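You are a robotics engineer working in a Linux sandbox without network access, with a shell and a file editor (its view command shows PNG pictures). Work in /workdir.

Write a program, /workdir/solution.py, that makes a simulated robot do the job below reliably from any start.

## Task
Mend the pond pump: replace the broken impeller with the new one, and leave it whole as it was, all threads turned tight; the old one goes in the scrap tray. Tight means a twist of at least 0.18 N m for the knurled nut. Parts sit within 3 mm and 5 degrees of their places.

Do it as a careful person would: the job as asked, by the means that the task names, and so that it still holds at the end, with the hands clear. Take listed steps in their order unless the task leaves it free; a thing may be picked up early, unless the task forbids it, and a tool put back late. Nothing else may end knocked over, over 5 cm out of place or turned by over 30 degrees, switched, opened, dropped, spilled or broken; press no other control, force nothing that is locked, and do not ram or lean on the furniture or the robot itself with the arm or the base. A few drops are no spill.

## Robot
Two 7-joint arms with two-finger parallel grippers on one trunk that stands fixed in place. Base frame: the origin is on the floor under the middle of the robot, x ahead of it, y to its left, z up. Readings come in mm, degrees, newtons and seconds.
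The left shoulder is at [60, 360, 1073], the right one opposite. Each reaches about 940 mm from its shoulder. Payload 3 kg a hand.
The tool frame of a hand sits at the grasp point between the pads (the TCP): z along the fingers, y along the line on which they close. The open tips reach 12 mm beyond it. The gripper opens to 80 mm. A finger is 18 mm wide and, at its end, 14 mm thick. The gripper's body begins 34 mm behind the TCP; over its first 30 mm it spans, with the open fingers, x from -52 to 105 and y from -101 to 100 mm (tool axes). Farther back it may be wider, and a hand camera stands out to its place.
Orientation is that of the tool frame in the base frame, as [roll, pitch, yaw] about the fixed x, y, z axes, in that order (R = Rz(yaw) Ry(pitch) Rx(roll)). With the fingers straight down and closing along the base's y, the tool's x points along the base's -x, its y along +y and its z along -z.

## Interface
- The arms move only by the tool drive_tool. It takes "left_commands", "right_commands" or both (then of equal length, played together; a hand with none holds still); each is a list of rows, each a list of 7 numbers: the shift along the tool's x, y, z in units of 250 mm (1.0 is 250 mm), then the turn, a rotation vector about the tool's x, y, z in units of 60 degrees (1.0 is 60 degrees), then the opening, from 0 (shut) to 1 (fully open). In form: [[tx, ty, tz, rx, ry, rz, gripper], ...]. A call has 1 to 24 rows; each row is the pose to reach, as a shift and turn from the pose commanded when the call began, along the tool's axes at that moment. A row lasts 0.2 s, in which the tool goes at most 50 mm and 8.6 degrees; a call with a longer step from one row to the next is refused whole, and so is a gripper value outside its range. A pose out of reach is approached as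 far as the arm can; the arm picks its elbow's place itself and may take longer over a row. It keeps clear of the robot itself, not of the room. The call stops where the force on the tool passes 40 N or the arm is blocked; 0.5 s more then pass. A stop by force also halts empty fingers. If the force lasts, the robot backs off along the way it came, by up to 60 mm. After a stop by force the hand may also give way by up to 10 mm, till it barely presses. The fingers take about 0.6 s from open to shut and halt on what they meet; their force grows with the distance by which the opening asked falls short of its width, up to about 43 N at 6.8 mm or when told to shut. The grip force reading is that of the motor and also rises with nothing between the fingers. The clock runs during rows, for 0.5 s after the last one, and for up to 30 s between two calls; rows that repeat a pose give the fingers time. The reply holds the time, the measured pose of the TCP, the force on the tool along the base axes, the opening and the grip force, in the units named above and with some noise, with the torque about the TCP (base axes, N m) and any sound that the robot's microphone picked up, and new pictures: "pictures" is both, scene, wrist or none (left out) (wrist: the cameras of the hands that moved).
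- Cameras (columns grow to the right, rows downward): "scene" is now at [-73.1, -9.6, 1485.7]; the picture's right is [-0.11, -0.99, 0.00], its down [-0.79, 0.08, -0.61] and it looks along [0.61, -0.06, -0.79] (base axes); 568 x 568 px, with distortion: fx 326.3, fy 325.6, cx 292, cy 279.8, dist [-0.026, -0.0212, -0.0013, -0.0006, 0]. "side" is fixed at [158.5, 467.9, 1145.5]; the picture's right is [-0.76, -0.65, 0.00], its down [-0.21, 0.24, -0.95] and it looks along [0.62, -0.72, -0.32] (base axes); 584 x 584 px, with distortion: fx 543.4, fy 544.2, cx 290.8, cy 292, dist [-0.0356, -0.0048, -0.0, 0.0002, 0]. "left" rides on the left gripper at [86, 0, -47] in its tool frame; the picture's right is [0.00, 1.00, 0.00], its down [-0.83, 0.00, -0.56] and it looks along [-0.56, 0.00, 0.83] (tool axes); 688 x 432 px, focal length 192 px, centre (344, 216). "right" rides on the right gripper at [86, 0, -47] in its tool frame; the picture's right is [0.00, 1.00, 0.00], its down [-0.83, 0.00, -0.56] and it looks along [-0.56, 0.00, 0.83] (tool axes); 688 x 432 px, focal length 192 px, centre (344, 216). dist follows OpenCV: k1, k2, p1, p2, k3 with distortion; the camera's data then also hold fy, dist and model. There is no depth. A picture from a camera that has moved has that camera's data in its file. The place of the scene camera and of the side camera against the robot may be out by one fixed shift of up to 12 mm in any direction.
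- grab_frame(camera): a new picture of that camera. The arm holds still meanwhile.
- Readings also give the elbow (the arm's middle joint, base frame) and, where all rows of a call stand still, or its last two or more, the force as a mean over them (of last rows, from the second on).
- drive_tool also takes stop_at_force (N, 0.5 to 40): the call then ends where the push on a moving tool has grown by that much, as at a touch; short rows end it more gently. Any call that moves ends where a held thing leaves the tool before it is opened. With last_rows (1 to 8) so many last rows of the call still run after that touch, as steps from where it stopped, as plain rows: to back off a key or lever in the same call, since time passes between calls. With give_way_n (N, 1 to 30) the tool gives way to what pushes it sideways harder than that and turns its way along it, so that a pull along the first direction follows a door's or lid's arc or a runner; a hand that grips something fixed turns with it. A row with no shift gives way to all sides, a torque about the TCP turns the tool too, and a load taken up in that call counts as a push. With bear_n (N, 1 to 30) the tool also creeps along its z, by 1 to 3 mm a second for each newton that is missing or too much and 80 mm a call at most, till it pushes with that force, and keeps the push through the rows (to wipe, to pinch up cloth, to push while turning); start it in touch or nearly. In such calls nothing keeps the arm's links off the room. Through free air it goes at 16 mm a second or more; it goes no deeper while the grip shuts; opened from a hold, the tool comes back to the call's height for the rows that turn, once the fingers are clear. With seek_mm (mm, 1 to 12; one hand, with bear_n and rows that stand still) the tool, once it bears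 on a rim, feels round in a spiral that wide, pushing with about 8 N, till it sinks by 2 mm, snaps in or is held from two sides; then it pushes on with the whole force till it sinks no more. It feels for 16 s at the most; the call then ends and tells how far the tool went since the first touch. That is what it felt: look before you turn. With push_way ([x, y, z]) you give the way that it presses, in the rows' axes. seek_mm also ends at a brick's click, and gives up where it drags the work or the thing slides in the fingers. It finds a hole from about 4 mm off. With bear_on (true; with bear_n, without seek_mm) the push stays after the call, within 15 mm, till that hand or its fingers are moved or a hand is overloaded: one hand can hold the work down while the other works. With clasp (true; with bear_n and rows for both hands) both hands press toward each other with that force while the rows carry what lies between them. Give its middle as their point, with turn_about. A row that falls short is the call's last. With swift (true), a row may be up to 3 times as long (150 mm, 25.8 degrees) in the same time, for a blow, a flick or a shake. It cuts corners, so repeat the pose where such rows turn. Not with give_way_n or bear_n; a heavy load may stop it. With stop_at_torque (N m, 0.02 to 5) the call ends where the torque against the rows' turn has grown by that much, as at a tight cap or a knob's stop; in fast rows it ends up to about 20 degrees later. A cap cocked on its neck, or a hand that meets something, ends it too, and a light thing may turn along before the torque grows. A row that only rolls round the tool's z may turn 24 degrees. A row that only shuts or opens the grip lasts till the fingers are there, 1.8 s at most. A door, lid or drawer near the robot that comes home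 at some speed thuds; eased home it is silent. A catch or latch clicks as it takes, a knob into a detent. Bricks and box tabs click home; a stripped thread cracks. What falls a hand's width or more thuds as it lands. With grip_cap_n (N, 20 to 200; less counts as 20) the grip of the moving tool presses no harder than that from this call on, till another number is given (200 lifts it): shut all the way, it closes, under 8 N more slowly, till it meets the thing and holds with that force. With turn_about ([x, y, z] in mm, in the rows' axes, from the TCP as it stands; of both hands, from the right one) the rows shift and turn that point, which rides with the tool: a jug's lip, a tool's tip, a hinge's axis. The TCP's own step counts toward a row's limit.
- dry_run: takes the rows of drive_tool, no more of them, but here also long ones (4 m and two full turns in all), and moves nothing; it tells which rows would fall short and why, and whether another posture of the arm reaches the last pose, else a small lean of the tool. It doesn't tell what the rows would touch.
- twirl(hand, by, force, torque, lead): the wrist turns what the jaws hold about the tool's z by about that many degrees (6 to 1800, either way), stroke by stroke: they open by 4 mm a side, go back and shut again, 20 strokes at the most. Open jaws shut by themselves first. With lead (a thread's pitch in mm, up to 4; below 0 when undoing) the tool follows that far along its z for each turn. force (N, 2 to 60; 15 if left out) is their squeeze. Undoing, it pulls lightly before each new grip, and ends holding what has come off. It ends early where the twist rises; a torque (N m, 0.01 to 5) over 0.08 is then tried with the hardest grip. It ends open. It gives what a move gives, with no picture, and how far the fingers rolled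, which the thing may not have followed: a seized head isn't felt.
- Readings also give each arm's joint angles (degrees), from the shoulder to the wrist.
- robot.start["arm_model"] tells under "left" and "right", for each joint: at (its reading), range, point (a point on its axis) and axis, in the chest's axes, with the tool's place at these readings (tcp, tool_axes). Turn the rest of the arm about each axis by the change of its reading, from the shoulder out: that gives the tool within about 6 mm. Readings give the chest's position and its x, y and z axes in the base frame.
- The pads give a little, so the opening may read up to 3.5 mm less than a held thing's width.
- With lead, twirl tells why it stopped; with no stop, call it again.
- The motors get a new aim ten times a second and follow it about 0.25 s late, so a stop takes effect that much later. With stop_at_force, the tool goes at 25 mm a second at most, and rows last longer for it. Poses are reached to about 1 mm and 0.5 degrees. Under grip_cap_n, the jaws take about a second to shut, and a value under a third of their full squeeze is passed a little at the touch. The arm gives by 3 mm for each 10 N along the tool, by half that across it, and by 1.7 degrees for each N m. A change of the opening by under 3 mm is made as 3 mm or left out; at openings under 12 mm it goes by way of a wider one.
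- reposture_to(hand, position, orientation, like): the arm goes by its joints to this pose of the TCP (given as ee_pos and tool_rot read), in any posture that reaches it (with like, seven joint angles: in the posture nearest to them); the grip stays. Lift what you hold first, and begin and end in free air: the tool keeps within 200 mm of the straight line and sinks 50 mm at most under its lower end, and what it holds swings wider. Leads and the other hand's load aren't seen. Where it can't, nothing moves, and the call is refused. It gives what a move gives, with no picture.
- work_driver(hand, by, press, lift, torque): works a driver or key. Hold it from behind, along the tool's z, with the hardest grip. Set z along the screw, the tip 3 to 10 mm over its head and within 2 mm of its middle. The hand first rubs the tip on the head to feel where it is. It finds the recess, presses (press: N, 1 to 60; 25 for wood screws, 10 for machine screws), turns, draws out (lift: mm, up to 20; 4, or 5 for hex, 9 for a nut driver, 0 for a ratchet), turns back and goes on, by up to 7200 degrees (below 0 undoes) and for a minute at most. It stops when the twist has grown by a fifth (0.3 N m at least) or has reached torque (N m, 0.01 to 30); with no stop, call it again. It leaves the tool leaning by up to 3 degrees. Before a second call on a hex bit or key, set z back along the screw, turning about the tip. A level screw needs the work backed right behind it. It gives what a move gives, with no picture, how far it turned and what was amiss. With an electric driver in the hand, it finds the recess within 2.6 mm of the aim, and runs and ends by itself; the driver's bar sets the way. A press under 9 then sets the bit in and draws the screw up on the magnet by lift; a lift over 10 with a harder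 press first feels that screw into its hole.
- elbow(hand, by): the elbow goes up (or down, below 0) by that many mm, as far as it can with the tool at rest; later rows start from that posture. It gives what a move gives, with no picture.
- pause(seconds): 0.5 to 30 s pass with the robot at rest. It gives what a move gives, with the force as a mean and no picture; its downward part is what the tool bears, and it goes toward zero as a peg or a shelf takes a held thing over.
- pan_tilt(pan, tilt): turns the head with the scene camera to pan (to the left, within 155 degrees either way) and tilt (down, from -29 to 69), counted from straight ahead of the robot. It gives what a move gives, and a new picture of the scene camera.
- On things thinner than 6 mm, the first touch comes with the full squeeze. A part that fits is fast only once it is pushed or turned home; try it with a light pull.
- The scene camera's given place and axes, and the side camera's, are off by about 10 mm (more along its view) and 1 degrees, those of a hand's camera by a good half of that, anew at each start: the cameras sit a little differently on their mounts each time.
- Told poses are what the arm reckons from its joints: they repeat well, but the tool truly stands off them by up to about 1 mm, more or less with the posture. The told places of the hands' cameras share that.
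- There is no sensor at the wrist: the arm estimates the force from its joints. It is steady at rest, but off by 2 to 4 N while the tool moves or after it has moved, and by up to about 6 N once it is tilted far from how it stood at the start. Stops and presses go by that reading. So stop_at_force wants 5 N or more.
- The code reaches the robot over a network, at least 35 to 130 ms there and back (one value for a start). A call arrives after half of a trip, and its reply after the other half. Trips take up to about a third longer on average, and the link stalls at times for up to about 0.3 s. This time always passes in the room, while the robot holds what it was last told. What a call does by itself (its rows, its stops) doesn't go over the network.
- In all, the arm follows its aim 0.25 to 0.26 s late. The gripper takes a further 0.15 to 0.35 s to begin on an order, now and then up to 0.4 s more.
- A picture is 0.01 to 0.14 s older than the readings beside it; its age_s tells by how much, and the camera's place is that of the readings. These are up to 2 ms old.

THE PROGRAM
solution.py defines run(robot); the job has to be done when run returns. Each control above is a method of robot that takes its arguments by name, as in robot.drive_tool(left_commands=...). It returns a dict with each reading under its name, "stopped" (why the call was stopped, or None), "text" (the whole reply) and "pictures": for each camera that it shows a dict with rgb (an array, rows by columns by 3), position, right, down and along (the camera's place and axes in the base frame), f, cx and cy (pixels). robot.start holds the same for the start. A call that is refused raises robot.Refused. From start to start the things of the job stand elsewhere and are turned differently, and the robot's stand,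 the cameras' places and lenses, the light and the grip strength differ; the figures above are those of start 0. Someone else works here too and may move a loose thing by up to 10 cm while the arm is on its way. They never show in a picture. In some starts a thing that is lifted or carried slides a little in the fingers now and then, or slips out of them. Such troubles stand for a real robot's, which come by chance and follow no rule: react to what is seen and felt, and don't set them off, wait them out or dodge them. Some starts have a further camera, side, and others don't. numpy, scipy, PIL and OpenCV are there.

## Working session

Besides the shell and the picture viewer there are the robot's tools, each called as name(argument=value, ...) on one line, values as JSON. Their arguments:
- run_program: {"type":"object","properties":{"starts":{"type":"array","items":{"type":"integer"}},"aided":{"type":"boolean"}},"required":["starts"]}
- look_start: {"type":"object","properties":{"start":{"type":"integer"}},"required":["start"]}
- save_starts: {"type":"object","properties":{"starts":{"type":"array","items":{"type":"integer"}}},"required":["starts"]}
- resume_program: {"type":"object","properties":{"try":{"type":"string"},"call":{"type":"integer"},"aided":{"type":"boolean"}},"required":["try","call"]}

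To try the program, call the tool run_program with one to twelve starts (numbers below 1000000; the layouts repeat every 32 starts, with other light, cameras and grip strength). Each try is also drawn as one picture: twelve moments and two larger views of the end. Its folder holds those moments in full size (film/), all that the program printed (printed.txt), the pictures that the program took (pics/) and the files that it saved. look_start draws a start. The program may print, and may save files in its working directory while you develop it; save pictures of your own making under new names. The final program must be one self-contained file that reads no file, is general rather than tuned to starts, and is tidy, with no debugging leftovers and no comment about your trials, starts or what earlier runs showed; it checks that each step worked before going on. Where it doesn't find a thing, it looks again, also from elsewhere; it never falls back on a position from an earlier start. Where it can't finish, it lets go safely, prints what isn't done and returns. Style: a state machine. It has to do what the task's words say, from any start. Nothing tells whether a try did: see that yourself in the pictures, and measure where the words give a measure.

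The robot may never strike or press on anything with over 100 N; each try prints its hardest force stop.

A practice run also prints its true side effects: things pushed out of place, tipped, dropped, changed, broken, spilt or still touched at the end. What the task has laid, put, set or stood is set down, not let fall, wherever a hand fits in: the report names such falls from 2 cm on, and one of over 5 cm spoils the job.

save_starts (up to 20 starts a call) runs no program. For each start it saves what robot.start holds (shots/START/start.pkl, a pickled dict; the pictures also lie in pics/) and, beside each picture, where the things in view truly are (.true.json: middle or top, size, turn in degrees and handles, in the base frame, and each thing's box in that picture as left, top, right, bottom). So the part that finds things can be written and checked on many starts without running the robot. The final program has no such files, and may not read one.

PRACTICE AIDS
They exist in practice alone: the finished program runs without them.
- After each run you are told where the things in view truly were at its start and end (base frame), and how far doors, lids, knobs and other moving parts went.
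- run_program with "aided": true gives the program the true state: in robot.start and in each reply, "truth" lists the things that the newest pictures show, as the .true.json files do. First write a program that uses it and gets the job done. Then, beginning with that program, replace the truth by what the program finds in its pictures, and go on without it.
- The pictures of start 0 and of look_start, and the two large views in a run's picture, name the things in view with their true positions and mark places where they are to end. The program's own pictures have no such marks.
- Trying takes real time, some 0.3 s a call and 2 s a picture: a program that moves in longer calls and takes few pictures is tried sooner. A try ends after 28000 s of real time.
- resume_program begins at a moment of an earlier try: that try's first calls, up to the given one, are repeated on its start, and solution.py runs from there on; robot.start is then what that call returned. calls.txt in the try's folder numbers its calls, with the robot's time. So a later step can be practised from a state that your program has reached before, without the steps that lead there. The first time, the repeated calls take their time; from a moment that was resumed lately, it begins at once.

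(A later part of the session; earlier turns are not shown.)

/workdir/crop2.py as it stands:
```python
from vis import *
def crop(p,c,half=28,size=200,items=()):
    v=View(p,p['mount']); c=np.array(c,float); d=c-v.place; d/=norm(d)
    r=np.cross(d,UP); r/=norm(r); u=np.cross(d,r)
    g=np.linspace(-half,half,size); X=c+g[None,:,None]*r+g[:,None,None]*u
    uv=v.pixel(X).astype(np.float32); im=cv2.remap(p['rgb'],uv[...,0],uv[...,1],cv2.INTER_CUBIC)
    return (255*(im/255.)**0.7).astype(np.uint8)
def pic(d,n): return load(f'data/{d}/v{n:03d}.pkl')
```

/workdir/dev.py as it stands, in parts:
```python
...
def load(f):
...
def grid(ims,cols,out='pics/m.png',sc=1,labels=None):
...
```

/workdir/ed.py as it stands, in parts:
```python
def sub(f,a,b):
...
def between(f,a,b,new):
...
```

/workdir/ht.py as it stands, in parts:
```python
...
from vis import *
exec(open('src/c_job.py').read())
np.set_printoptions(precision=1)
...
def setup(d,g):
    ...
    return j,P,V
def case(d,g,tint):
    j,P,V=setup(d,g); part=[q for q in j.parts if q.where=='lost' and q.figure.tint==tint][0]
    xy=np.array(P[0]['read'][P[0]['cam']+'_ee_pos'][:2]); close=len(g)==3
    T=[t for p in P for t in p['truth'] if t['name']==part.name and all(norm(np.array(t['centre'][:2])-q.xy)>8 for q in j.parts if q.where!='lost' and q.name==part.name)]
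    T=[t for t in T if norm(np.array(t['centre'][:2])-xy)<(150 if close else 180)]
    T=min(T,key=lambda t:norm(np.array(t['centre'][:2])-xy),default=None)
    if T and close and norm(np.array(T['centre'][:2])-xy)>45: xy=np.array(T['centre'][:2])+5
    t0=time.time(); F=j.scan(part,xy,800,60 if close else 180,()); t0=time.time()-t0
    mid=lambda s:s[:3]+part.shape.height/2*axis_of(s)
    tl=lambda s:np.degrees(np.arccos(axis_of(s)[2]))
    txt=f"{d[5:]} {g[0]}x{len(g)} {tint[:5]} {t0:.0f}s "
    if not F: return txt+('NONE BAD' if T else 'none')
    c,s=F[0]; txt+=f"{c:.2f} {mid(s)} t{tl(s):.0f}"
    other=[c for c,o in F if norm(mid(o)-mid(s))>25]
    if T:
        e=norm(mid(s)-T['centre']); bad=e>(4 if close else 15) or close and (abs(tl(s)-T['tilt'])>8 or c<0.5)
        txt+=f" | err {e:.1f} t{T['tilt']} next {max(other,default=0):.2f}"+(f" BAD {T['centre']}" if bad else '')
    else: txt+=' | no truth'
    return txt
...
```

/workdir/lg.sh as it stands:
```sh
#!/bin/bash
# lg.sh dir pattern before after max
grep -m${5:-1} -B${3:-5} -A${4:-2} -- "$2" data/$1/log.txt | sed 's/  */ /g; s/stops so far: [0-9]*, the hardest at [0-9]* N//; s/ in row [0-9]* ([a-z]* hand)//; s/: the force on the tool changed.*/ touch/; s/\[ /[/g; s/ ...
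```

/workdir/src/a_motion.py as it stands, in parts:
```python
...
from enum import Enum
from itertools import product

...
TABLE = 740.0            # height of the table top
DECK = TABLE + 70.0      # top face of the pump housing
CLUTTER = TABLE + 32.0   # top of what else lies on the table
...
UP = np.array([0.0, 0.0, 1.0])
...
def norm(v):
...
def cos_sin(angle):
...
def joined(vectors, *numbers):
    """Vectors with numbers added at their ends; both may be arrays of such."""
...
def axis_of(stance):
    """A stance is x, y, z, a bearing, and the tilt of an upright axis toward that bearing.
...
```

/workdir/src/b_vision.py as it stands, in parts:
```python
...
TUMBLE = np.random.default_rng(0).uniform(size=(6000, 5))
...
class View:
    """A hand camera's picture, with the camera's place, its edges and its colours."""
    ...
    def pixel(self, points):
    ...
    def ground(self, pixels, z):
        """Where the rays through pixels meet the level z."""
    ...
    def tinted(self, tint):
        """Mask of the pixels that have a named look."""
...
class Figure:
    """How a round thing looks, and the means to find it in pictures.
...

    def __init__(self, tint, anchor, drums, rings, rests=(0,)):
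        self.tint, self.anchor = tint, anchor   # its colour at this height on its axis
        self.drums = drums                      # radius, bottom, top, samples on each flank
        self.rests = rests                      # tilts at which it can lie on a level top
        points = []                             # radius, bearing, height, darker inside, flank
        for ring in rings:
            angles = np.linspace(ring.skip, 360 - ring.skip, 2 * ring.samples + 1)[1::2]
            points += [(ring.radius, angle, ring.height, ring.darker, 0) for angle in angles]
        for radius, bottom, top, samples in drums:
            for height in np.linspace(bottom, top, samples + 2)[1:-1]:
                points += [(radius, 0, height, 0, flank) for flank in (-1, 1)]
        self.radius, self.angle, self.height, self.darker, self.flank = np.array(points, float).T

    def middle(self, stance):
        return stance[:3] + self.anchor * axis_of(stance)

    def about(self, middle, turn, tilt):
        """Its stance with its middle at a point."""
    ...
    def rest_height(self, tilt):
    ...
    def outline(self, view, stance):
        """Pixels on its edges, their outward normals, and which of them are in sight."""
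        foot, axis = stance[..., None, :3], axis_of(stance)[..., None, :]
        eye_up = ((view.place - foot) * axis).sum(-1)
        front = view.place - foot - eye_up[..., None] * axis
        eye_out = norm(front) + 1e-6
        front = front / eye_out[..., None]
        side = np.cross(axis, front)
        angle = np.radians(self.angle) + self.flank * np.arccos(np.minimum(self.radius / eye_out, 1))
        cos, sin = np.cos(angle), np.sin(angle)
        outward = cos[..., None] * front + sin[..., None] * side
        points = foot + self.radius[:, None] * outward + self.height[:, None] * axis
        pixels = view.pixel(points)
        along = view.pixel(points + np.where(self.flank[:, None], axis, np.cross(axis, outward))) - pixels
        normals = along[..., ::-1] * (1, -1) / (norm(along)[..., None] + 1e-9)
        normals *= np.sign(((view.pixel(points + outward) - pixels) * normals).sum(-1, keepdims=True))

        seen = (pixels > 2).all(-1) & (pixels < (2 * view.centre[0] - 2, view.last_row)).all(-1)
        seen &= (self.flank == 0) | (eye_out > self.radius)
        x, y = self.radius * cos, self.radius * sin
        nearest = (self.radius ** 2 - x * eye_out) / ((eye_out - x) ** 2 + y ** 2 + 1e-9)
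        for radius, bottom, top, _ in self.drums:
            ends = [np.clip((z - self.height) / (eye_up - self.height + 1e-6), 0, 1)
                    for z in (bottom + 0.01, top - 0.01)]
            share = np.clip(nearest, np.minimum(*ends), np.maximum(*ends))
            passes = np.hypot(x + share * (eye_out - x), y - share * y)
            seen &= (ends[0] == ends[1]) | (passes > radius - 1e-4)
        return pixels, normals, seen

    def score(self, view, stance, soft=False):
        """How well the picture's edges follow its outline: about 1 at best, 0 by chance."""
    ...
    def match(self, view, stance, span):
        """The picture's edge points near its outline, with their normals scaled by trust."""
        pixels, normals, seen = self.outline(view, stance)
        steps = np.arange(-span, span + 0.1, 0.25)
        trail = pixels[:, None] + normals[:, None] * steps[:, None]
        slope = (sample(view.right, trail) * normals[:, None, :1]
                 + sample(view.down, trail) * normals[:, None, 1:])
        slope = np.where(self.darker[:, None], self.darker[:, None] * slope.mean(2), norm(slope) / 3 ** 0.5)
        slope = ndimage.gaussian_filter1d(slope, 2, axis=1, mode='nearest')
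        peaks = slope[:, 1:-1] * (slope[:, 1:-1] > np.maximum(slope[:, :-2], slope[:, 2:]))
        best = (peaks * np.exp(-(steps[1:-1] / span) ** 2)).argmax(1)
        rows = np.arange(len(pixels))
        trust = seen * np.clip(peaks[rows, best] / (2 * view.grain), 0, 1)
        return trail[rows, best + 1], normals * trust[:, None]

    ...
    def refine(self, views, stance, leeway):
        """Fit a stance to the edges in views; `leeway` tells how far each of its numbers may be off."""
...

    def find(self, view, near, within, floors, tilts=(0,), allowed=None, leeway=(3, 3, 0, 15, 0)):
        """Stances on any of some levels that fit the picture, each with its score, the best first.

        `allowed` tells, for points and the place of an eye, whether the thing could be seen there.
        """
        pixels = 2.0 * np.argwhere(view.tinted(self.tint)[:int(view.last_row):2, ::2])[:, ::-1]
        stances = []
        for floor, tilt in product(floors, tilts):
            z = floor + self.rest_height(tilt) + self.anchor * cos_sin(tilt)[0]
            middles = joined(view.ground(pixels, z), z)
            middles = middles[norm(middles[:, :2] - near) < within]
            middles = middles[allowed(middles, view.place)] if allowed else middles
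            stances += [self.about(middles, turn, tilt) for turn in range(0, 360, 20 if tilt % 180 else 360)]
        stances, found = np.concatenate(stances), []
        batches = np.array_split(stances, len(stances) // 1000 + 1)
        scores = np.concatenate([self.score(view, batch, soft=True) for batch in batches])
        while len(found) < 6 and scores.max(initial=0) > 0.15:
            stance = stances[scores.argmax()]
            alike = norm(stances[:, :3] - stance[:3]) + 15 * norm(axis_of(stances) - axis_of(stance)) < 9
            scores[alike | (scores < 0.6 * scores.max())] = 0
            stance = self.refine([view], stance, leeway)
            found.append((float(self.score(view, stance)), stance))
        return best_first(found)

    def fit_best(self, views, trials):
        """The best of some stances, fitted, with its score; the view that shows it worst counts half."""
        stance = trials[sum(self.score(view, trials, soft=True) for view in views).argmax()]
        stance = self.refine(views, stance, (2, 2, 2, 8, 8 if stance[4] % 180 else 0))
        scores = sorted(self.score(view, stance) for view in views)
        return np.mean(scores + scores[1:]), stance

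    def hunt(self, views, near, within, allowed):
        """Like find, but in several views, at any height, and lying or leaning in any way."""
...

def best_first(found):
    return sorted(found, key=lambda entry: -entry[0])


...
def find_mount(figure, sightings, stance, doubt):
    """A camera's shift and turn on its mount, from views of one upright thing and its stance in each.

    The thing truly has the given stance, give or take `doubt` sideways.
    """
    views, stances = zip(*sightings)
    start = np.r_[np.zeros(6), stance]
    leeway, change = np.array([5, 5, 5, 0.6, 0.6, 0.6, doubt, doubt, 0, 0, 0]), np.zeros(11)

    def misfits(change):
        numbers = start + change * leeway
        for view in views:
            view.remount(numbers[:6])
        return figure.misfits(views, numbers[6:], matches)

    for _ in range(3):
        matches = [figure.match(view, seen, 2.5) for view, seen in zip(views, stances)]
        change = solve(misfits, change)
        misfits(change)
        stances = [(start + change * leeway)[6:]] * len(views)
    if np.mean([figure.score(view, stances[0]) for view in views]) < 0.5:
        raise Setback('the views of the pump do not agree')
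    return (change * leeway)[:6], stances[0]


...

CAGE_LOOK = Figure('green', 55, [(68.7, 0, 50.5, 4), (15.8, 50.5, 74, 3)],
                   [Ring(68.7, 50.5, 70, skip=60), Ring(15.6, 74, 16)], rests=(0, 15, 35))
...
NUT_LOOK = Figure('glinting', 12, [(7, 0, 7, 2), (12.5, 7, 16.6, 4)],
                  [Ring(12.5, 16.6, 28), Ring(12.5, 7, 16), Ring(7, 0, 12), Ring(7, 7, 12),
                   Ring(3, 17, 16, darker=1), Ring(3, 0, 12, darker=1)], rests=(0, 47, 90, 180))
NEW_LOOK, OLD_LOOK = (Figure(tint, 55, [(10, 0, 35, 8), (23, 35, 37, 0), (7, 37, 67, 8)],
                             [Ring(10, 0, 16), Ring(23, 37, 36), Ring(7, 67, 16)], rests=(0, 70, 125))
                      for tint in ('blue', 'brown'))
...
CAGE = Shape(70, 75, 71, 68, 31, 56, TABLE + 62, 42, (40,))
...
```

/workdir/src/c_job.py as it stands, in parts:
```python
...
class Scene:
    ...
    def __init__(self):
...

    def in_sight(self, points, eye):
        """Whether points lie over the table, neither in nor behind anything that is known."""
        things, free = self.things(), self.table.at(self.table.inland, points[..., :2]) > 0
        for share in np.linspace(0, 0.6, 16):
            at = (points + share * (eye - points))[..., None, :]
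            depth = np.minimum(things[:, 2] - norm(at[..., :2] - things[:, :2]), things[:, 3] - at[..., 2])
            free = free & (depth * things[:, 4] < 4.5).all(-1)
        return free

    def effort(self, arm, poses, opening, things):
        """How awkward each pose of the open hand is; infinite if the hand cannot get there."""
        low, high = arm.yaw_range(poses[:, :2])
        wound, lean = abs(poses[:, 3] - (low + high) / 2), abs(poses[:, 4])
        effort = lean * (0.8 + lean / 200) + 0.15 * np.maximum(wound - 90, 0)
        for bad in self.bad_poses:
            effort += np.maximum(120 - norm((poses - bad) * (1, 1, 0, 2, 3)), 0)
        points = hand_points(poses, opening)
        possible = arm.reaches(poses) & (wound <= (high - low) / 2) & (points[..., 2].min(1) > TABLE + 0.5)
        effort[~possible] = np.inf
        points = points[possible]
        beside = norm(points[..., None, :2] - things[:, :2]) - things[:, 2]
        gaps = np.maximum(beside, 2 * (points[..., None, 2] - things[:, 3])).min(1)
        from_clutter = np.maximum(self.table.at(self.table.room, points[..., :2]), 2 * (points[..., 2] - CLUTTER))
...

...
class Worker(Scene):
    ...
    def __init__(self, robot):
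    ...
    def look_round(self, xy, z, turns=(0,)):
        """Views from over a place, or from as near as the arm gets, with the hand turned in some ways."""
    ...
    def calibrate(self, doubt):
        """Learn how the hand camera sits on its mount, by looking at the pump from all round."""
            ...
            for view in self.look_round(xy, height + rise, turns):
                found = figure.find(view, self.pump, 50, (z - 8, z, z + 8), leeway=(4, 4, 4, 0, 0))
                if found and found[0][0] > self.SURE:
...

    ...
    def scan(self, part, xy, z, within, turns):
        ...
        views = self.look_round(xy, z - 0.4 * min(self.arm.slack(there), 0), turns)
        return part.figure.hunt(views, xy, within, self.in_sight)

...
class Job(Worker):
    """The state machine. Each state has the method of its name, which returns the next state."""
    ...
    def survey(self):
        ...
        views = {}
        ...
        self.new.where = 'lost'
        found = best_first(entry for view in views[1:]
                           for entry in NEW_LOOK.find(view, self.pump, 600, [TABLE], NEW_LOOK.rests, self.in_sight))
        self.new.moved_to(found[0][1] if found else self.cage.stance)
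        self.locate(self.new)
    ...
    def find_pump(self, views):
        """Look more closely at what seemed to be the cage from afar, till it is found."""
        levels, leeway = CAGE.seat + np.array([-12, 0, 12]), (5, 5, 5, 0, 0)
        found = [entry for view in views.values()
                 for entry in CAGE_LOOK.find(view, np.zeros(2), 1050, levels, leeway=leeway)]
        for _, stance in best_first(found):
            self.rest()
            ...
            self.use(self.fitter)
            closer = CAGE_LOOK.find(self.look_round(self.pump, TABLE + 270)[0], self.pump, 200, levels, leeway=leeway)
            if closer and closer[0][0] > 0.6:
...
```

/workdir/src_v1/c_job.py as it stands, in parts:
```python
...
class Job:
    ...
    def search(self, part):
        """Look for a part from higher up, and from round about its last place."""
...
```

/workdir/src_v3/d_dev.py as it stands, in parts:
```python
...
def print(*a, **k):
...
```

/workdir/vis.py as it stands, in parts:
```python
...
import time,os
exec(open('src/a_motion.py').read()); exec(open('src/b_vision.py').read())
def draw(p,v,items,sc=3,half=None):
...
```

View /workdir/pics/m.png

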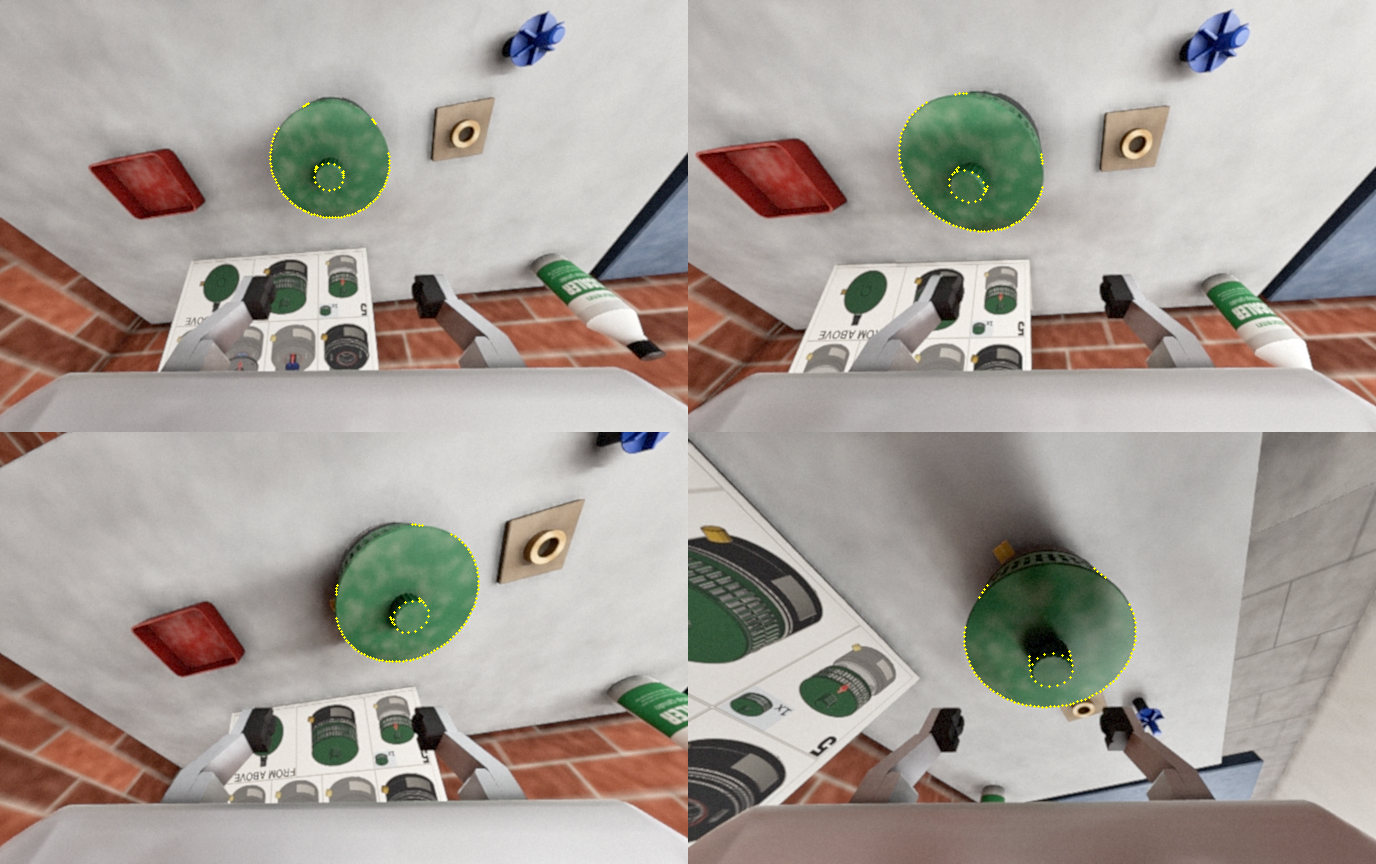

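```bash
cd /workdir && cat > /tmp/e.py <<'EOF'
import sys; sys.path.insert(0,'.')
from ed import *
A,B,C='src/a_motion.py','src/b_vision.py','src/c_job.py'
sub(B,'''    def fit_best(self, views, trials):''','''    def find_roughly(self, view, near, within, z):
        """Like find, for a camera whose place on its mount is not known yet."""
        return self.find(view, near, within, z + np.arange(-32, 33, 8), leeway=(4, 4, 4, 0, 0))

    def fit_best(self, views, trials):''')
sub(B,"np.array([5, 5, 5, 0.6, 0.6, 0.6, doubt","np.array([5, 5, 8, 0.6, 0.6, 0.6, doubt")
sub(C,"found = figure.find(view, self.pump, 50, (z - 8, z, z + 8), leeway=(4, 4, 4, 0, 0))","found = figure.find_roughly(view, self.pump, 65, z)")
sub(C,'''        levels, leeway = CAGE.seat + np.array([-12, 0, 12]), (5, 5, 5, 0, 0)
        found = [entry for view in views.values()
                 for entry in CAGE_LOOK.find(view, np.zeros(2), 1050, levels, leeway=leeway)]
''','''        found = [entry for view in views.values() for entry in CAGE_LOOK.find_roughly(view, (0, 0), 1050, CAGE.seat)]
''')
sub(C,"closer = CAGE_LOOK.find(self.look_round(self.pump, TABLE + 270)[0], self.pump, 200, levels, leeway=leeway)","closer = CAGE_LOOK.find_roughly(self.look_round(self.pump, TABLE + 270)[0], self.pump, 200, CAGE.seat)")
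EOF
python3 /tmp/e.py
cat > ct.py <<'EOF'
"""re-run stored calibrations, optionally with a further made-up camera offset"""
import sys,glob,re
from ht import *
np.set_printoptions(precision=2)
def cases():
    for d in sorted(glob.glob('data/02[0-9]_start*')):
        g=[];last=''
        for l in open(d+'/log.txt'):
            if re.match(r'\d+ \d+s',l): last=l
            m=re.match(r' +pic (\d+)',l)
            if m and '.calibrate.look_round' in last: g.append(int(m.group(1)))
            if len(g)==5 and ('= calibrate' in l or l.startswith('!!')):
                yield d,g,(eval(re.search(r'\[.*?\]',l).group(0)) if '= cal' in l else None); g=[]
                if l.startswith('!!'): break
def one(d,g,old,want):
    P=[load(f'{d}/v{n:03d}.pkl') for n in g]; st=P[0]['state']; j=Job(R)
    for q,v in zip(j.parts,st['parts']): vars(q).update(v)
    vars(j).update(st['job']); j.arm=j.arms[P[0]['cam']=='right']
    extra=np.zeros(3) if want is None or old is None else np.array(want)-old[:3]
    for p in P: p['position']=p['position']-np.stack([p['right'],p['down'],p['along']],1)@extra
    if g[0]<10: j.pump=j.pump-(np.stack([P[0]['right'],P[0]['down'],P[0]['along']],1)@extra)[:2]
    V=[View(p) for p in P]; j.look_round=lambda xy,z,t:[V.pop(0) for _ in t]; t0=time.time()
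    try: j.calibrate(20 if g[0]<10 else 1)
    except Setback as e: return f'{d} {g[0]} {want} BAD {e}'
    if old is None: return f'{d} {g[0]} NEW {j.arm.mount} {j.pump}'
    e=j.arm.mount-old-np.r_[extra,0,0,0]
    return f'{d} {g[0]} {want} {e} {time.time()-t0:.0f}s '+('BAD' if abs(e[:3]).max()>0.6 or abs(e[3:]).max()>0.25 else '')
if __name__=='__main__':
    from multiprocessing import Pool
    cv2.setNumThreads(1)
    W=eval(sys.argv[1])
    with Pool(2) as pool:
        for r in pool.starmap(one,[(*c,W[k%len(W)]) for k,c in enumerate(cases())],1): print(' '.join(r.split()))
EOF
time OMP_NUM_THREADS=1 python3 ct.py "[None]" > /tmp/c0.txt; wc -l /tmp/c0.txt; grep 'BAD\|NEW' /tmp/c0.txt; head -3 /tmp/c0.txt
time OMP_NUM_THREADS=1 python3 ct.py "[(8,8,30),(-8,8,-30),(8,-8,-30),(-8,-8,30),(15,15,0),(-15,0,20),(15,0,-20)]" > /tmp/c1.txt; grep 'BAD\|NEW' /tmp/c1.txt
```

```text
66 /tmp/c0.txt
data/022_start121 4 NEW [ -0.82 0.72 -26.84 0.26 0.34 0.26] [722.36 341.33]
data/020_start13 4 None [ 0. -0.01 0. 0. 0. -0.01] 9s
data/020_start13 33 None [ 0.01 0.02 0.01 0.01 0. -0. ] 5s
data/020_start25 4 None [-0. -0. -0. -0. -0. -0.] 7s
data/020_start25 4 (8, -8, -30) [-1.22 13.92 3.33 3.77 0.33 -0.09] 7s BAD
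data/020_start58 30 (15, 15, 0) [-0.46 0.62 0.35 0.18 0.11 -0. ] 3s BAD
data/022_start117 25 (-8, -8, 30) [ 0.23 0.66 -0.36 0.12 -0.08 0.02] 3s BAD
data/022_start121 4 NEW [ -0.82 0.72 -26.84 0.26 0.34 0.26] [722.36 341.33]
data/022_start124 4 (8, -8, -30) [-0.15 0.91 0.13 0.24 0.05 -0.06] 8s BAD
real	3m35.234s
user	6m33.003s
sys	0m23.665s

real	3m17.699s
user	6m0.957s
sys	0m23.324s
```

```bash
cd /workdir && awk '/slipped out/{p=1} p' data/022_start127/log.txt | grep -v '= find\|  pic \|look.travel' | sed 's/  */ /g; s/\[ /[/g; s/ \]/]/g' | cut -c1-200 | head -70; W=200 ./lg.sh 022_start127 "slipped out" 8 0
```

```text
!! Trying to turn the nuts tight: the knurled nut slipped out of the fingers.
249 533s r free_hand.jaws [758.1 -221.5 830.1 71.6 -0.1] F [0.4 1.3 -0.2] T -0.08 g 18.2
250 534s r free_hand [758. -221.3 864.9 71.5 -0.1] F [0.2 1.2 0.2] T -0.26 g 18.2
 = hunt glinting 
 = hunt glinting 0.40[658.1 -144.7 752.3 232.8 95.] 0.30[660.3 -146.5 749.5 226. 100.9]
 = hunt glinting 0.31[702. -182.2 809.4 131.6 43.2] 0.28[633.2 -131.9 800.4 28.4 51.5] 0.27[698.4 -181.4 808.2 118.2 32.5]
 = examine knurled nut False lost [758. -221.3 740. 0. 0.]
 = hunt glinting 0.61[764.6 87.2 748.1 267.5 28.6] 0.60[766.9 91.4 747.6 246.1 42.2] 0.60[764.9 84. 736.4 0. 0.]
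 = hunt glinting 0.50[767.2 78.4 741.3 0. 0.] 0.48[764. 78.1 741.9 5.5 10.9] 0.48[767. 77.9 741.5 239.9 -2.7]
 = examine knurled nut False lost [758. -221.3 740. 0. 0.]
 = hunt glinting 
 = hunt glinting 0.47[1105. -4.5 804.2 178.9 54.2] 0.45[1105. -3.7 805.8 183.8 59.1]
 = hunt glinting 0.54[1051.4 -38.8 850.2 175.2 89.9] 0.53[1051.1 -39.4 850.4 172.8 89.8] 0.53[1050.4 -38. 851.3 178.5 91.]
 = examine knurled nut False lost [758. -221.3 740. 0. 0.]
 = hunt glinting 0.60[765. 78.2 768. 204.8 31.1] 0.60[772.7 63.9 753.4 127.4 32.6] 0.59[763.6 65.2 758.5 134.1 47.]
 = hunt glinting 0.44[534.3 -671.9 836.7 76.2 138.4] 0.41[526. -655.7 816.4 254.4 44.7] 0.41[534.8 -655.7 818.6 254.8 44.4]
 = hunt glinting 0.24[509.8 -585.2 783.2 25.6 89.3] 0.23[492.4 -654.5 828.6 255.5 49.3] 0.23[617.4 -589.7 758.8 117.6 94.9]
 = examine knurled nut False lost [758. -221.3 740. 0. 0.]
!! Trying to turn the nuts tight: the knurled nut is not to be found.
277 854s r free_hand.jaws [536.3 -664.1 907.3 132.3 -0.] F [-0.7 -0.2 -0.4] T 0.08 g 79.8 elbow [197.1 -455.1 1353.9] cpu 6.9
278 855s r free_hand [536.3 -664. 942.6 132.3 0.] F [0.6 0.1 -1.6] T -0.19 g 79.8 elbow [182. -444. 1364.]
 = hunt glinting 
 = hunt glinting 0.49[1109.4 -11.1 811.3 183.1 53.2] 0.42[659.2 -146.2 751.3 234. 92.] 0.33[662.6 -147.9 749.7 227.1 100.7]
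 = hunt glinting 0.51[1050.4 -39.8 850.7 170.7 89.1] 0.51[1050.3 -40. 851. 170.2 89.6] 0.50[1049.4 -39.2 851.9 173.9 90.2]
 = examine knurled nut False lost [758. -221.3 740. 0. 0.]
 = hunt glinting 0.35[689.4 -182.6 816.2 90.7 52.6] 0.35[708.6 -167. 767.3 280.1 83.1] 0.30[725.9 -143.8 820.2 212.2 87.2]
 = examine knurled nut False lost [758. -221.3 740. 0. 0.]
 = hunt glinting 0.61[760.1 87.5 753.1 291.2 43.1] 0.59[758.2 82.4 755.6 301.4 30.4] 0.58[765.3 82.9 758.2 259.6 37.5]
 = hunt glinting 0.49[759.6 70.7 751.4 32. 11.] 0.49[759.5 71.8 751.4 364.7 9.9] 0.45[778.1 79.7 748.2 227.3 38.6]
 = examine knurled nut False lost [758. -221.3 740. 0. 0.]
 = hunt glinting 0.61[749.3 -285.1 758.5 256.8 84.4] 0.31[767.2 -343.1 853.1 243. 88.2] 0.25[771.9 -340.8 846.8 239.9 45.4]
 = hunt glinting 0.53[766.2 -259.5 746. 351.1 47.5] 0.47[773.7 -253.6 733.4 283.1 19.3] 0.46[776.3 -266.5 741.1 137.1 40.2]
 = examine knurled nut False lost [758. -221.3 740. 0. 0.]
 = hunt glinting 
 = examine knurled nut False lost [758. -221.3 740. 0. 0.]
 = hunt glinting 0.54[802.7 -231.5 786.1 303.4 11.7] 0.49[805.6 -245.2 793. 95.4 46.6] 0.48[804.1 -233.8 786. 0. 0.]
 = hunt glinting 0.68[766.2 -261.5 745.6 1.7 46.7] 0.65[766.1 -259.9 745.6 352.7 47.3] 0.65[766. -260.4 745.7 -3.6 47.6]
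 = examine knurled nut True table [766.2 -261.5 745.1 1.7 46.7]
 = locate knurled nut table [766.2 -261.5 745.1 1.7 46.7]
===== nuts_on after call 306
 = plan_move knurled nut cost 693 grip [772.4 -261.3 753. 76.7 0.] leave [610. -276. 753. 16.7 0.] stance [606.8 -270.7 745.1 -58.3 46.7]
 = sight knurled nut table [783.5 -264.7 745.1 201.7 46.7]
 = plan_move knurled nut cost 211 grip [774.5 -268.3 755.6 21.7 -24.] leave [610.3 -275.6 754.8 51.7 18.7] stance [610.4 -275.5 740.5 231.7 4.]
 = sight knurled nut table [766.7 -258.1 745.1 -13.5 46.7]
 = plan_move knurled nut cost 694 grip [775.1 -260.1 753.3 -13.5 0.] leave [610.7 -278.4 753.3 -73.5 0.] stance [608.2 -270.1 745.1 -73.5 46.7]
 = sight knurled nut table [767.3 -259.5 745.1 -11.3 46.7]
 = plan_move knurled nut cost 695 grip [775.9 -261.2 753.6 -11.3 4.] leave [610.8 -278.4 753.6 -71.3 4.] stance [608. -270.1 745.1 -71.3 46.7]
310 1168s r nuts_on.install.set_aside.pick.reach_round [777.7 -261.9 785.7 -11.1 4.1] F [0.8 0.8 -2.] T 0.1 g 33.5
311 1170s r nuts_on.install.set_aside.pick.reach_round.creep [776. -261. 753. -11.1 4.1] F [0.4 0.3 -0.7] T 0.02 g 33.5
312 1171s r nuts_on.install.set_aside.pick.shut_on.jaws [776.1 -261. 753.4 -11.1 4.1] F [0.8 0.7 -0.4] T 0.02 g 24.8
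313 1174s r nuts_on.install.set_aside.put.bring_over.travel [611. -278.7 765.7 -71.4 4.1] F [-0.1 0.1 -1.6] T 0.05 g 24.8
314 1176s r nuts_on.install.set_aside.put.feel_down.rise [611.3 -278.5 753.9 -71.4 4.2] F [1.5 -1. -0.8] T 0.12 g 24.8 stopped in row 9 (right hand): the force on the tool changed by as much as was as
315 1178s r nuts_on.install.set_aside.put.let_go.jaws [611.3 -278.5 753.9 -71.4 4.1] F [1.4 -0.8 -0.4] T 0.09 g 32.8
316 1179s r nuts_on.install.set_aside.put.let_go [611.1 -280.8 785.7 -71.4 4.1] F [1.2 0.3 -0.4] T -0.07 g 32.8
 = hunt glinting 0.58[607.6 -268.3 745.6 290.5 54.5] 0.58[607.6 -268.3 745.6 290.5 54.6] 0.56[607.5 -268.4 745.6 291.2 54.3]
 = examine knurled nut True table [607.6 -268.3 746.1 -69.5 54.5]
 = plan_move knurled nut cost 64 grip [611.6 -279.1 755.9 -69.5 32.] leave [737.5 -626.8 755.1 -69.5 -22.5] stance [738. -628. 740. -69.5 0.]
 = sight knurled nut table [613.7 -295.5 746.1 97. 54.5]
 = plan_move knurled nut cost 99 grip [612.4 -285. 755.4 97. 20.] leave [738. -628.2 755.4 97. -22.5] stance [738.2 -629.8 741.5 97. 12.]
 = sight knurled nut table [602. -273.1 746.1 331.4 54.5]
 = plan_move knurled nut cost 105 grip [612.5 -278.8 756. -28.6 36.] leave [737.4 -627. 755.4 -58.6 -18.5] stance [738. -628. 740. -58.6 0.]
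 = sight knurled nut table [608.4 -269.1 746.1 289.4 54.5]
 = plan_move knurled nut cost 59 grip [612.3 -280.4 756. -70.6 36.] leave [737.6 -626.9 755.4 -70.6 -18.5] stance [738. -628. 740. -70.6 0.]
 = sight knurled nut table [617. -294.7 746.1 111. 54.5]
 = plan_move knurled nut cost 104 grip [613.2 -284.8 755.4 111. 20.] leave [738. -628.2 755.4 81. -22.5] stance [737.7 -629.7 741.5 81. 12.]
 = sight knurled nut table [607.2 -267.6 746.1 287.3 54.5]
 = plan_move knurled nut cost 64 grip [610.9 -279.2 756. -72.7 40.] leave [737.7 -627.1 755.7 -72.7 -14.5] stance [738. -628. 740. -72.7 0.]
!! Trying to turn the nuts tight: the knurled nut does not keep still.
328 1228s r free_hand.jaws [607.5 -270.5 798. 110.8 19.9] F [-0.9 2.2 -0.7] T 0.07 g 41.0
329 1229s r free_hand [603.2 -258.8 830.8 110.9 19.9] F [-0.3 0.2 -3.3] T -0.09 g 41.0
 pic 47 
 = find glinting 0.87[762.1 -259.8 740 0 0.]
 = sight knurled nut table [762.1 -259.8 740 71.6 0.]
 = plan_move knurled nut cost 39 grip [762.1 -259.8 758 71.6 0.] leave [741.9 -65.8 840.1 71.6 0.] stance [741.9 -65.8 822.1 71.6 0.]
245 526s r nuts_on.install.pick.reach_round [762.6 -259.9 790 71.6 -0.1] F [0.2 0 1.] T 0.19 g 33.2
246 528s r nuts_on.install.pick.reach_round.creep [762.5 -259.9 757.8 71.6 -0.1] F [0 1.6 -1.] T 0.18 g 33.2
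247 530s r nuts_on.install.pick.shut_on.jaws [762.5 -259.9 757.7 71.6 -0.1] F [0.1 1.5 -1.1] T 0.19 g 25.2
248 531s r nuts_on.install.bring_over.travel [758 -221.3 830 71.6 -0.1] F [0.4 1.3 -0.5] T -0.08 g 10.2 stopped: the held thing left the tool; the commanded pose is now the measured one
!! Trying to turn the nuts tight: the knurled nut slipped out of the fingers.
```

```bash
cd /workdir && awk '/slipped out/{p=1} p' data/022_start127/log.txt | grep -o 'pic [0-9]*\|= hunt\|= sight\|= examine.*True' | tr '\n' ' ' | sed 's/pic //g' | cut -c1-900; cat > /tmp/v.py <<'EOF'
import sys; sys.path.insert(0,'.')
from crop2 import *
d='022_start127'
grid([crop(pic(d,n),(772,-261,751),40) for n in (47,48,49,50,51,98,99,100,101)]+[crop(pic(d,n),(772,-261,751),30) for n in (102,103,104)]+[crop(pic(d,n),(611,-277,751),30) for n in range(105,117)],6)
EOF
python3 /tmp/v.py
```

```text
48 49 = hunt 50 51 = hunt 52 53 54 = hunt 55 56 = hunt 57 58 59 = hunt 60 61 = hunt 62 63 = hunt 64 65 66 = hunt 67 68 = hunt 69 70 = hunt 71 72 73 = hunt 74 75 = hunt 76 77 = hunt 78 79 80 = hunt 81 82 83 = hunt 84 85 = hunt 86 87 88 = hunt 89 90 = hunt 91 92 93 = hunt 94 95 96 = hunt 97 98 = hunt 99 100 101 = hunt = examine knurled nut True 102 = sight 103 = sight 104 = sight 105 106 107 = hunt = examine knurled nut True 108 = sight 109 = sight 110 = sight 111 = sight 112 = sight 113 = sight 114 115 116 = hunt = examine knurled nut True 117 118 119 120 = sight 121 = sight 122 123 124 125 = sight 126 = sight 127 128 129 130 = sight 131 = sight 132 133 134 135 136 = sight 
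```

View /workdir/pics/m.png

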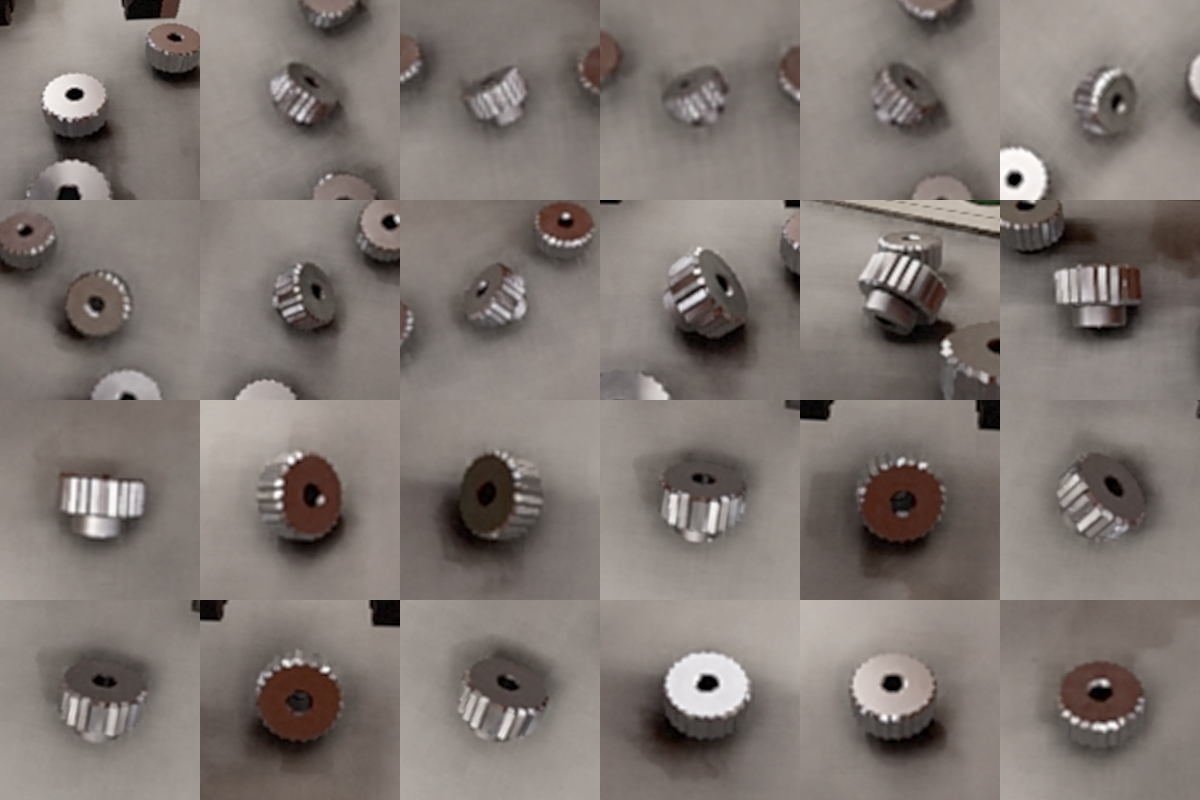

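```bash
cd /workdir && for d in 021_start74 021_start83; do W=200 ./lg.sh $d "nut is not where it was" 4 0; done; python3 hs.py; cat > /tmp/e.py <<'EOF'
import sys; sys.path.insert(0,'.')
from ed import *
A,B,C='src/a_motion.py','src/b_vision.py','src/c_job.py'
between(B,"    def find(self, view, near","    def find_roughly(",'''    def find(self, view, near, within, floors, tilts=(0,), odds=None, leeway=(3, 3, 0, 15, 0)):
        """Stances on any of some levels that fit the picture, each with its score, the best first.

        `odds` tells, for places of its middle and of an eye, how likely it is to be seen there.
        """
        pixels = 2.0 * np.argwhere(view.tinted(self.tint)[:int(view.last_row):2, ::2])[:, ::-1]
        stances, scores, found = [], [], []
        for floor, tilt in product(floors, tilts):
            z = floor + self.rest_height(tilt) + self.anchor * cos_sin(tilt)[0]
            middles = joined(view.ground(pixels, z), z)
            middles = middles[norm(middles[:, :2] - near) < within]
            weights = odds(middles, view.place) if odds else np.ones(len(middles))
            batches = np.array_split(np.flatnonzero(weights), len(middles) // 1000 + 1)
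            for turn, batch in product(range(0, 360, 20 if tilt % 180 else 360), batches):
                stances.append(self.about(middles[batch], turn, tilt))
                scores.append(self.score(view, stances[-1], soft=True) * weights[batch] ** 2)
        stances, scores = np.concatenate(stances), np.concatenate(scores)
        while len(found) < 6 and scores.max(initial=0) > 0.15:
            stance = stances[scores.argmax()]
            alike = norm(stances[:, :3] - stance[:3]) + 15 * norm(axis_of(stances) - axis_of(stance)) < 9
            scores[alike | (scores < 0.6 * scores.max())] = 0
            scores[norm(self.middle(stances) - self.middle(stance)) < 20] *= 0.92   # give other places their turn
            stance = self.refine([view], stance, leeway)
            found.append((float(self.score(view, stance)), stance))
        return best_first(found)

''')
between(B,"    def fit_best(self, views","def best_first(",'''    def hunt(self, views, near, within, odds):
        """Like find, but in several views, at any height, and lying or leaning in any way."""
        def fit_best(trials, weight):
            stance = trials[sum(self.score(view, trials, soft=True) for view in views).argmax()]
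            stance = self.refine(views, stance, (2, 2, 2, 8, 8 if stance[4] % 180 else 0))
            scores = sorted(self.score(view, stance) for view in views)
            inside = self.middle(stance) - 6 * UP
            return weight * odds(inside, inside) * np.mean(scores + scores[1:]), stance   # the worst view counts half

        found, middles = [], []
        for view in views:
            for _, stance in self.find(view, near, within, (TABLE, DECK), self.rests, odds):
                ray = self.middle(stance) - view.place
                rises = np.arange(TABLE, DECK + 45, 1.5) + self.rest_height(stance[4]) - stance[2]
                found.append(fit_best(stance + rises[:, None] * joined(ray / ray[2], 0, 0), 1))
        for _, stance in best_first(found):
            if all(norm(self.middle(stance) - other) > 5 for other in middles):
                middles.append(self.middle(stance))
        for middle in middles[:3]:
            turns, tilts = (TUMBLE[:, 3:] * (360, self.rests[-1])).T
            found.append(fit_best(self.about(middle + 9 * (TUMBLE[:, :3] - 0.5), turns, tilts), 0.95))
        return best_first(found)


''')
sub(B,"    return sorted(found, key=lambda entry: -entry[0])","    return sorted((entry for entry in found if entry[0] > 0), key=lambda entry: -entry[0])")
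sub(B,"        return stance[:3] + self.anchor * axis_of(stance)","        return stance[..., :3] + self.anchor * axis_of(stance)")
between(C,"    def in_sight(self","    def effort(self",'''    def odds(self, part, points, eye):
        """How likely the middle of a lost part is to be seen at points.

        It does not float, it is not in or behind a known thing, and it is likeliest where the table was bare.
        """
        things, xy, z = self.things(), points[..., :2], points[..., 2]
        below = norm(xy[..., None, :] - things[:, :2]) < things[:, 2] + part.shape.height
        highest = np.where(below, things[:, 3], TABLE).max(-1, initial=CLUTTER) + part.figure.anchor + 10
        possible = (self.table.at(self.table.inland, xy) > 0) & (z < highest)
        for share in np.linspace(0, 0.6, 16):
            at = (points + share * (eye - points))[..., None, :]
            depth = np.minimum(things[:, 2] - norm(at[..., :2] - things[:, :2]), things[:, 3] - at[..., 2])
            possible = possible & (depth * things[:, 4] < 4.5).all(-1)
        return possible * np.where((self.table.at(self.table.room, xy) > 8) & (z < TABLE + part.shape.height), 1.15, 1)

''')
sub(C,"within, self.in_sight)","within, partial(self.odds, part))")
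sub(C,'''        found = best_first(entry for view in views[1:]
                           for entry in NEW_LOOK.find(view, self.pump, 600, [TABLE], NEW_LOOK.rests, self.in_sight))
''','''        found = best_first(entry for view in views[1:] for entry in NEW_LOOK.find(
            view, self.pump, 600, [TABLE], NEW_LOOK.rests, partial(self.odds, self.new)))
''')
sub(A,"from itertools import product","from functools import partial\nfrom itertools import product")
# knurl
sub(B,"def __init__(self, tint, anchor, drums, rings, rests=(0,)):","def __init__(self, tint, anchor, drums, rings, rests=(0,), ribs=0):")
sub(B,'''        self.radius, self.angle, self.height,''','''        for flank in np.linspace(-0.6, 0.6, ribs):   # the last drum may be ribbed
            points.append((drums[-1][0], 0, np.mean(drums[-1][1:3]), 0, flank))
        self.radius, self.angle, self.height,''')
sub(B,"        seen &= (self.flank == 0) | (eye_out > self.radius)\n","        seen &= (self.flank == 0) | (eye_out > self.radius + 0.4 * abs(eye_up) * self.rib)\n")
sub(B,"np.array(points, float).T\n","np.array(points, float).T\n        self.rib = self.flank % 1 != 0\n")
sub(B,"trust = seen * np.clip(","trust = (seen & ~self.rib) * np.clip(")
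sub(B,"rests=(0, 47, 90, 180))","rests=(0, 47, 90, 180), ribs=RIBS)")
sub(B,"CAGE_LOOK = Figure(","import os; RIBS=int(os.environ.get('RIBS',0))\nCAGE_LOOK = Figure(")
sub('ht.py',"for t in p['truth'] if","for t in p['truth'] or MANUAL(d,g) if")
sub('ht.py',"def case(d,g,tint):","""def MANUAL(d,g):
    if 'start127' in d and 47<g[0]<104: return [dict(name='knurled nut',centre=[772.5,-261,751],tilt=47)]
    if 'start127' in d and g[0]==105: return [dict(name='knurled nut',centre=[610,-275,751],tilt=47)]
    return []
def case(d,g,tint):""")
EOF
python3 /tmp/e.py; for r in 0 12; do RIBS=$r OMP_NUM_THREADS=1 python3 ht.py "t=='glinting' and 'start127' in d and g[0] in (48,50,57,64,74,76,91,97,99,105)" | cut -c1-150; done
```

```text
 = plan_move knurled nut cost 29 grip [570 -92 758 22 0.] leave [675.1 -9.1 840.1 52 0.] stance [675.1 -9.1 822.1 22 0.]
444 1094s l nuts_on.install.pick.reach_round.look.travel [570 -92.3 803.2 22.1 0.2] F [-1.1 -2.6 1.] T 0.05 g 32.7
 pic 98 knurled nut [593, -138, 748] y4 t0
 = find glinting 
!! Trying to turn the nuts tight: the knurled nut is not where it was.
 = plan_move knurled nut cost 16 grip [818 244 758 9.4 0.] leave [760.5 53.7 840.1 9.4 0.] stance [760.5 53.7 822.1 9.4 0.]
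275 639s l nuts_on.install.pick.reach_round.look.travel [818 244.3 803.6 9.4 -0.2] F [1.4 0.1 0.7] T -0.03 g 33.2
 pic 62 knurled nut [894, 219, 748] y84 t0
 = find glinting 
!! Trying to turn the nuts tight: the knurled nut is not where it was.
523
022_start127 48x2 glint 20s 0.41 [793.1 -79.2 782.9] t30 | err 185.7 t47 next 0.00 BAD [772.5, -261, 751]
022_start127 50x2 glint 16s 0.52 [ 783.5 -107. 762.2] t44 | err 154.8 t47 next 0.40 BAD [772.5, -261, 751]
022_start127 57x3 glint 11s 0.50 [767.3 78.4 749.8] t0 | no truth
022_start127 64x3 glint 8s 0.41 [750. -37.6 755.3] t89 | no truth
022_start127 74x2 glint 19s NONE BAD
022_start127 76x2 glint 17s 0.57 [ 812.1 -240.5 760.9] t37 | err 45.7 t47 next 0.42 BAD [772.5, -261, 751]
022_start127 91x3 glint 10s 0.64 [ 772.4 -260.6 751.7] t48 | err 0.8 t47 next 0.40
022_start127 97x2 glint 13s NONE BAD
022_start127 99x3 glint 8s 0.78 [ 772.4 -261.3 751.4] t47 | err 0.5 t47 next 0.00
022_start127 105x3 glint 7s 0.67 [ 610. -274.8 750.5] t54 | err 0.5 t47 next 0.22
022_start127 48x2 glint 22s 0.38 [811.1 -65.9 764.3] t49 | err 199.4 t47 next 0.00 BAD [772.5, -261, 751]
022_start127 50x2 glint 19s 0.59 [ 814. -245.5 758.8] t40 | err 45.0 t47 next 0.51 BAD [772.5, -261, 751]
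022_start127 57x3 glint 12s 0.43 [768. 79. 760.5] t38 | no truth
022_start127 64x3 glint 9s 0.38 [789.5 -81. 790. ] t160 | no truth
022_start127 74x2 glint 22s 0.65 [ 771.8 -261.2 753.8] t49 | err 2.9 t47 next 0.00
022_start127 76x2 glint 19s 0.58 [ 772.9 -261. 750.2] t50 | err 0.9 t47 next 0.51
022_start127 91x3 glint 11s 0.66 [ 772.4 -260.2 751.8] t48 | err 1.1 t47 next 0.44
022_start127 97x2 glint 16s 0.65 [ 748.6 -301.1 756.6] t43 | err 47.0 t47 next 0.00 BAD [772.5, -261, 751]
022_start127 99x3 glint 9s 0.75 [ 772.4 -261.5 751.3] t46 | err 0.6 t47 next 0.00
022_start127 105x3 glint 8s 0.67 [ 610. -274.8 750.5] t54 | err 0.5 t47 next 0.18
```

```bash
cd /workdir && cat > /tmp/v.py <<'EOF'
import sys; sys.path.insert(0,'.')
from ht import *
F=NUT_LOOK; I=[]
for g in ([48,49],[50,51],[97,98]):
    j,P,V=setup('data/022_start127',g); part=[q for q in j.parts if q.where=='lost'][0]; odds=partial(j.odds,part)
    s=np.array([766.2,-261.5,745.1,1.7,46.7])
    print([q.xy for q in j.nuts])
    for p,v in zip(P,V):
        px=v.pixel(F.middle(s)).round().astype(int)
        print('true',F.score(v,s).round(2),F.score(v,s,True).round(2),odds(F.middle(s),v.place),v.tinted('glinting')[px[1],px[0]],px,v.last_row)
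        print('   ',*[f'{c:.2f}/{F.score(v,s,True):.2f}{F.middle(s)}{s[4]:.0f}' for c,s in F.find(v,np.array([758,-221]),180,(TABLE,DECK),F.rests,odds)])
        I.append(draw(p,v,[(F,s)],1,0))
grid(I[:2],2)
EOF
RIBS=12 python3 /tmp/v.py | sed 's/  */ /g'
```

```text
[array([ 758. , -221.3]), array([ 746., -300.]), array([ 818., -244.])]
true 0.44 0.34 1.15 True [314 156] 294.154247919905
 0.71/0.63[ 821. -243.4 753.3]47 0.63/0.52[ 821.1 -244. 753.3]47 0.58/0.50[ 750.6 -298.9 753.3]47 0.56/0.51[ 820.4 -241.3 753.3]47 0.53/0.48[ 748.2 -298.7 753.3]47 0.51/0.47[ 746.7 -303.3 753.3]47
true 0.4 0.37 1.15 True [330 210] 294.15424791990506
 0.70/0.56[ 820.3 -244.1 753.3]47 0.65/0.54[ 746.7 -301.9 753.3]47 0.65/0.56[ 820.6 -244. 753.3]47 0.62/0.54[ 819.5 -245.9 753.3]47 0.56/0.52[ 748.1 -300.5 753.3]47 0.36/0.38[818.4 -59.3 753.3]47
[array([ 758. , -221.3]), array([ 746., -300.]), array([ 818., -244.])]
true 0.48 0.34 1.15 True [333 185] 294.15424791990483
 0.81/0.57[ 820.4 -242.7 753.3]47 0.78/0.56[ 820.3 -243. 753.3]47 0.70/0.56[ 818.2 -245.5 753.3]47 0.68/0.50[ 745.9 -301.2 753.3]47 0.57/0.44[ 748.7 -300.9 753.3]47 0.55/0.45[ 817.6 -246. 753.3]47
true 0.47 0.34 1.15 True [320 140] 294.15424791990483
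 0.81/0.61[ 819.1 -241. 753.3]47 0.80/0.61[ 819.6 -242. 753.3]47 0.65/0.51[ 785.8 -100.3 753.3]47 0.59/0.50[ 749.9 -299. 753.3]47 0.51/0.51[ 749.5 -300.4 753.3]47 0.38/0.34[802.6 -47.8 753.3]47
[array([ 758. , -221.3]), array([ 746., -300.]), array([ 818., -244.])]
true 0.44 0.33 1.15 True [312 139] 294.15424791990495
 0.72/0.54[ 745.9 -301.8 753.3]47 0.71/0.54[ 745.5 -301.6 753.3]47 0.62/0.45[ 748.2 -301.2 753.3]47 0.54/0.44[ 814.6 -245.3 753.3]47 0.53/0.42[ 813.1 -245.4 753.3]47 0.52/0.40[ 819.7 -245.3 753.3]47
true 0.56 0.41 1.15 True [372 126] 294.154247919905
 0.71/0.59[ 819.1 -241.2 753.3]47 0.71/0.59[ 817.9 -240.5 753.3]47 0.56/0.53[ 746. -299.1 753.3]47 0.54/0.52[ 742.5 -298.7 753.3]47 0.48/0.44[792.3 -49.1 753.3]47 0.43/0.40[ 775.7 -270.1 752. ]0
```

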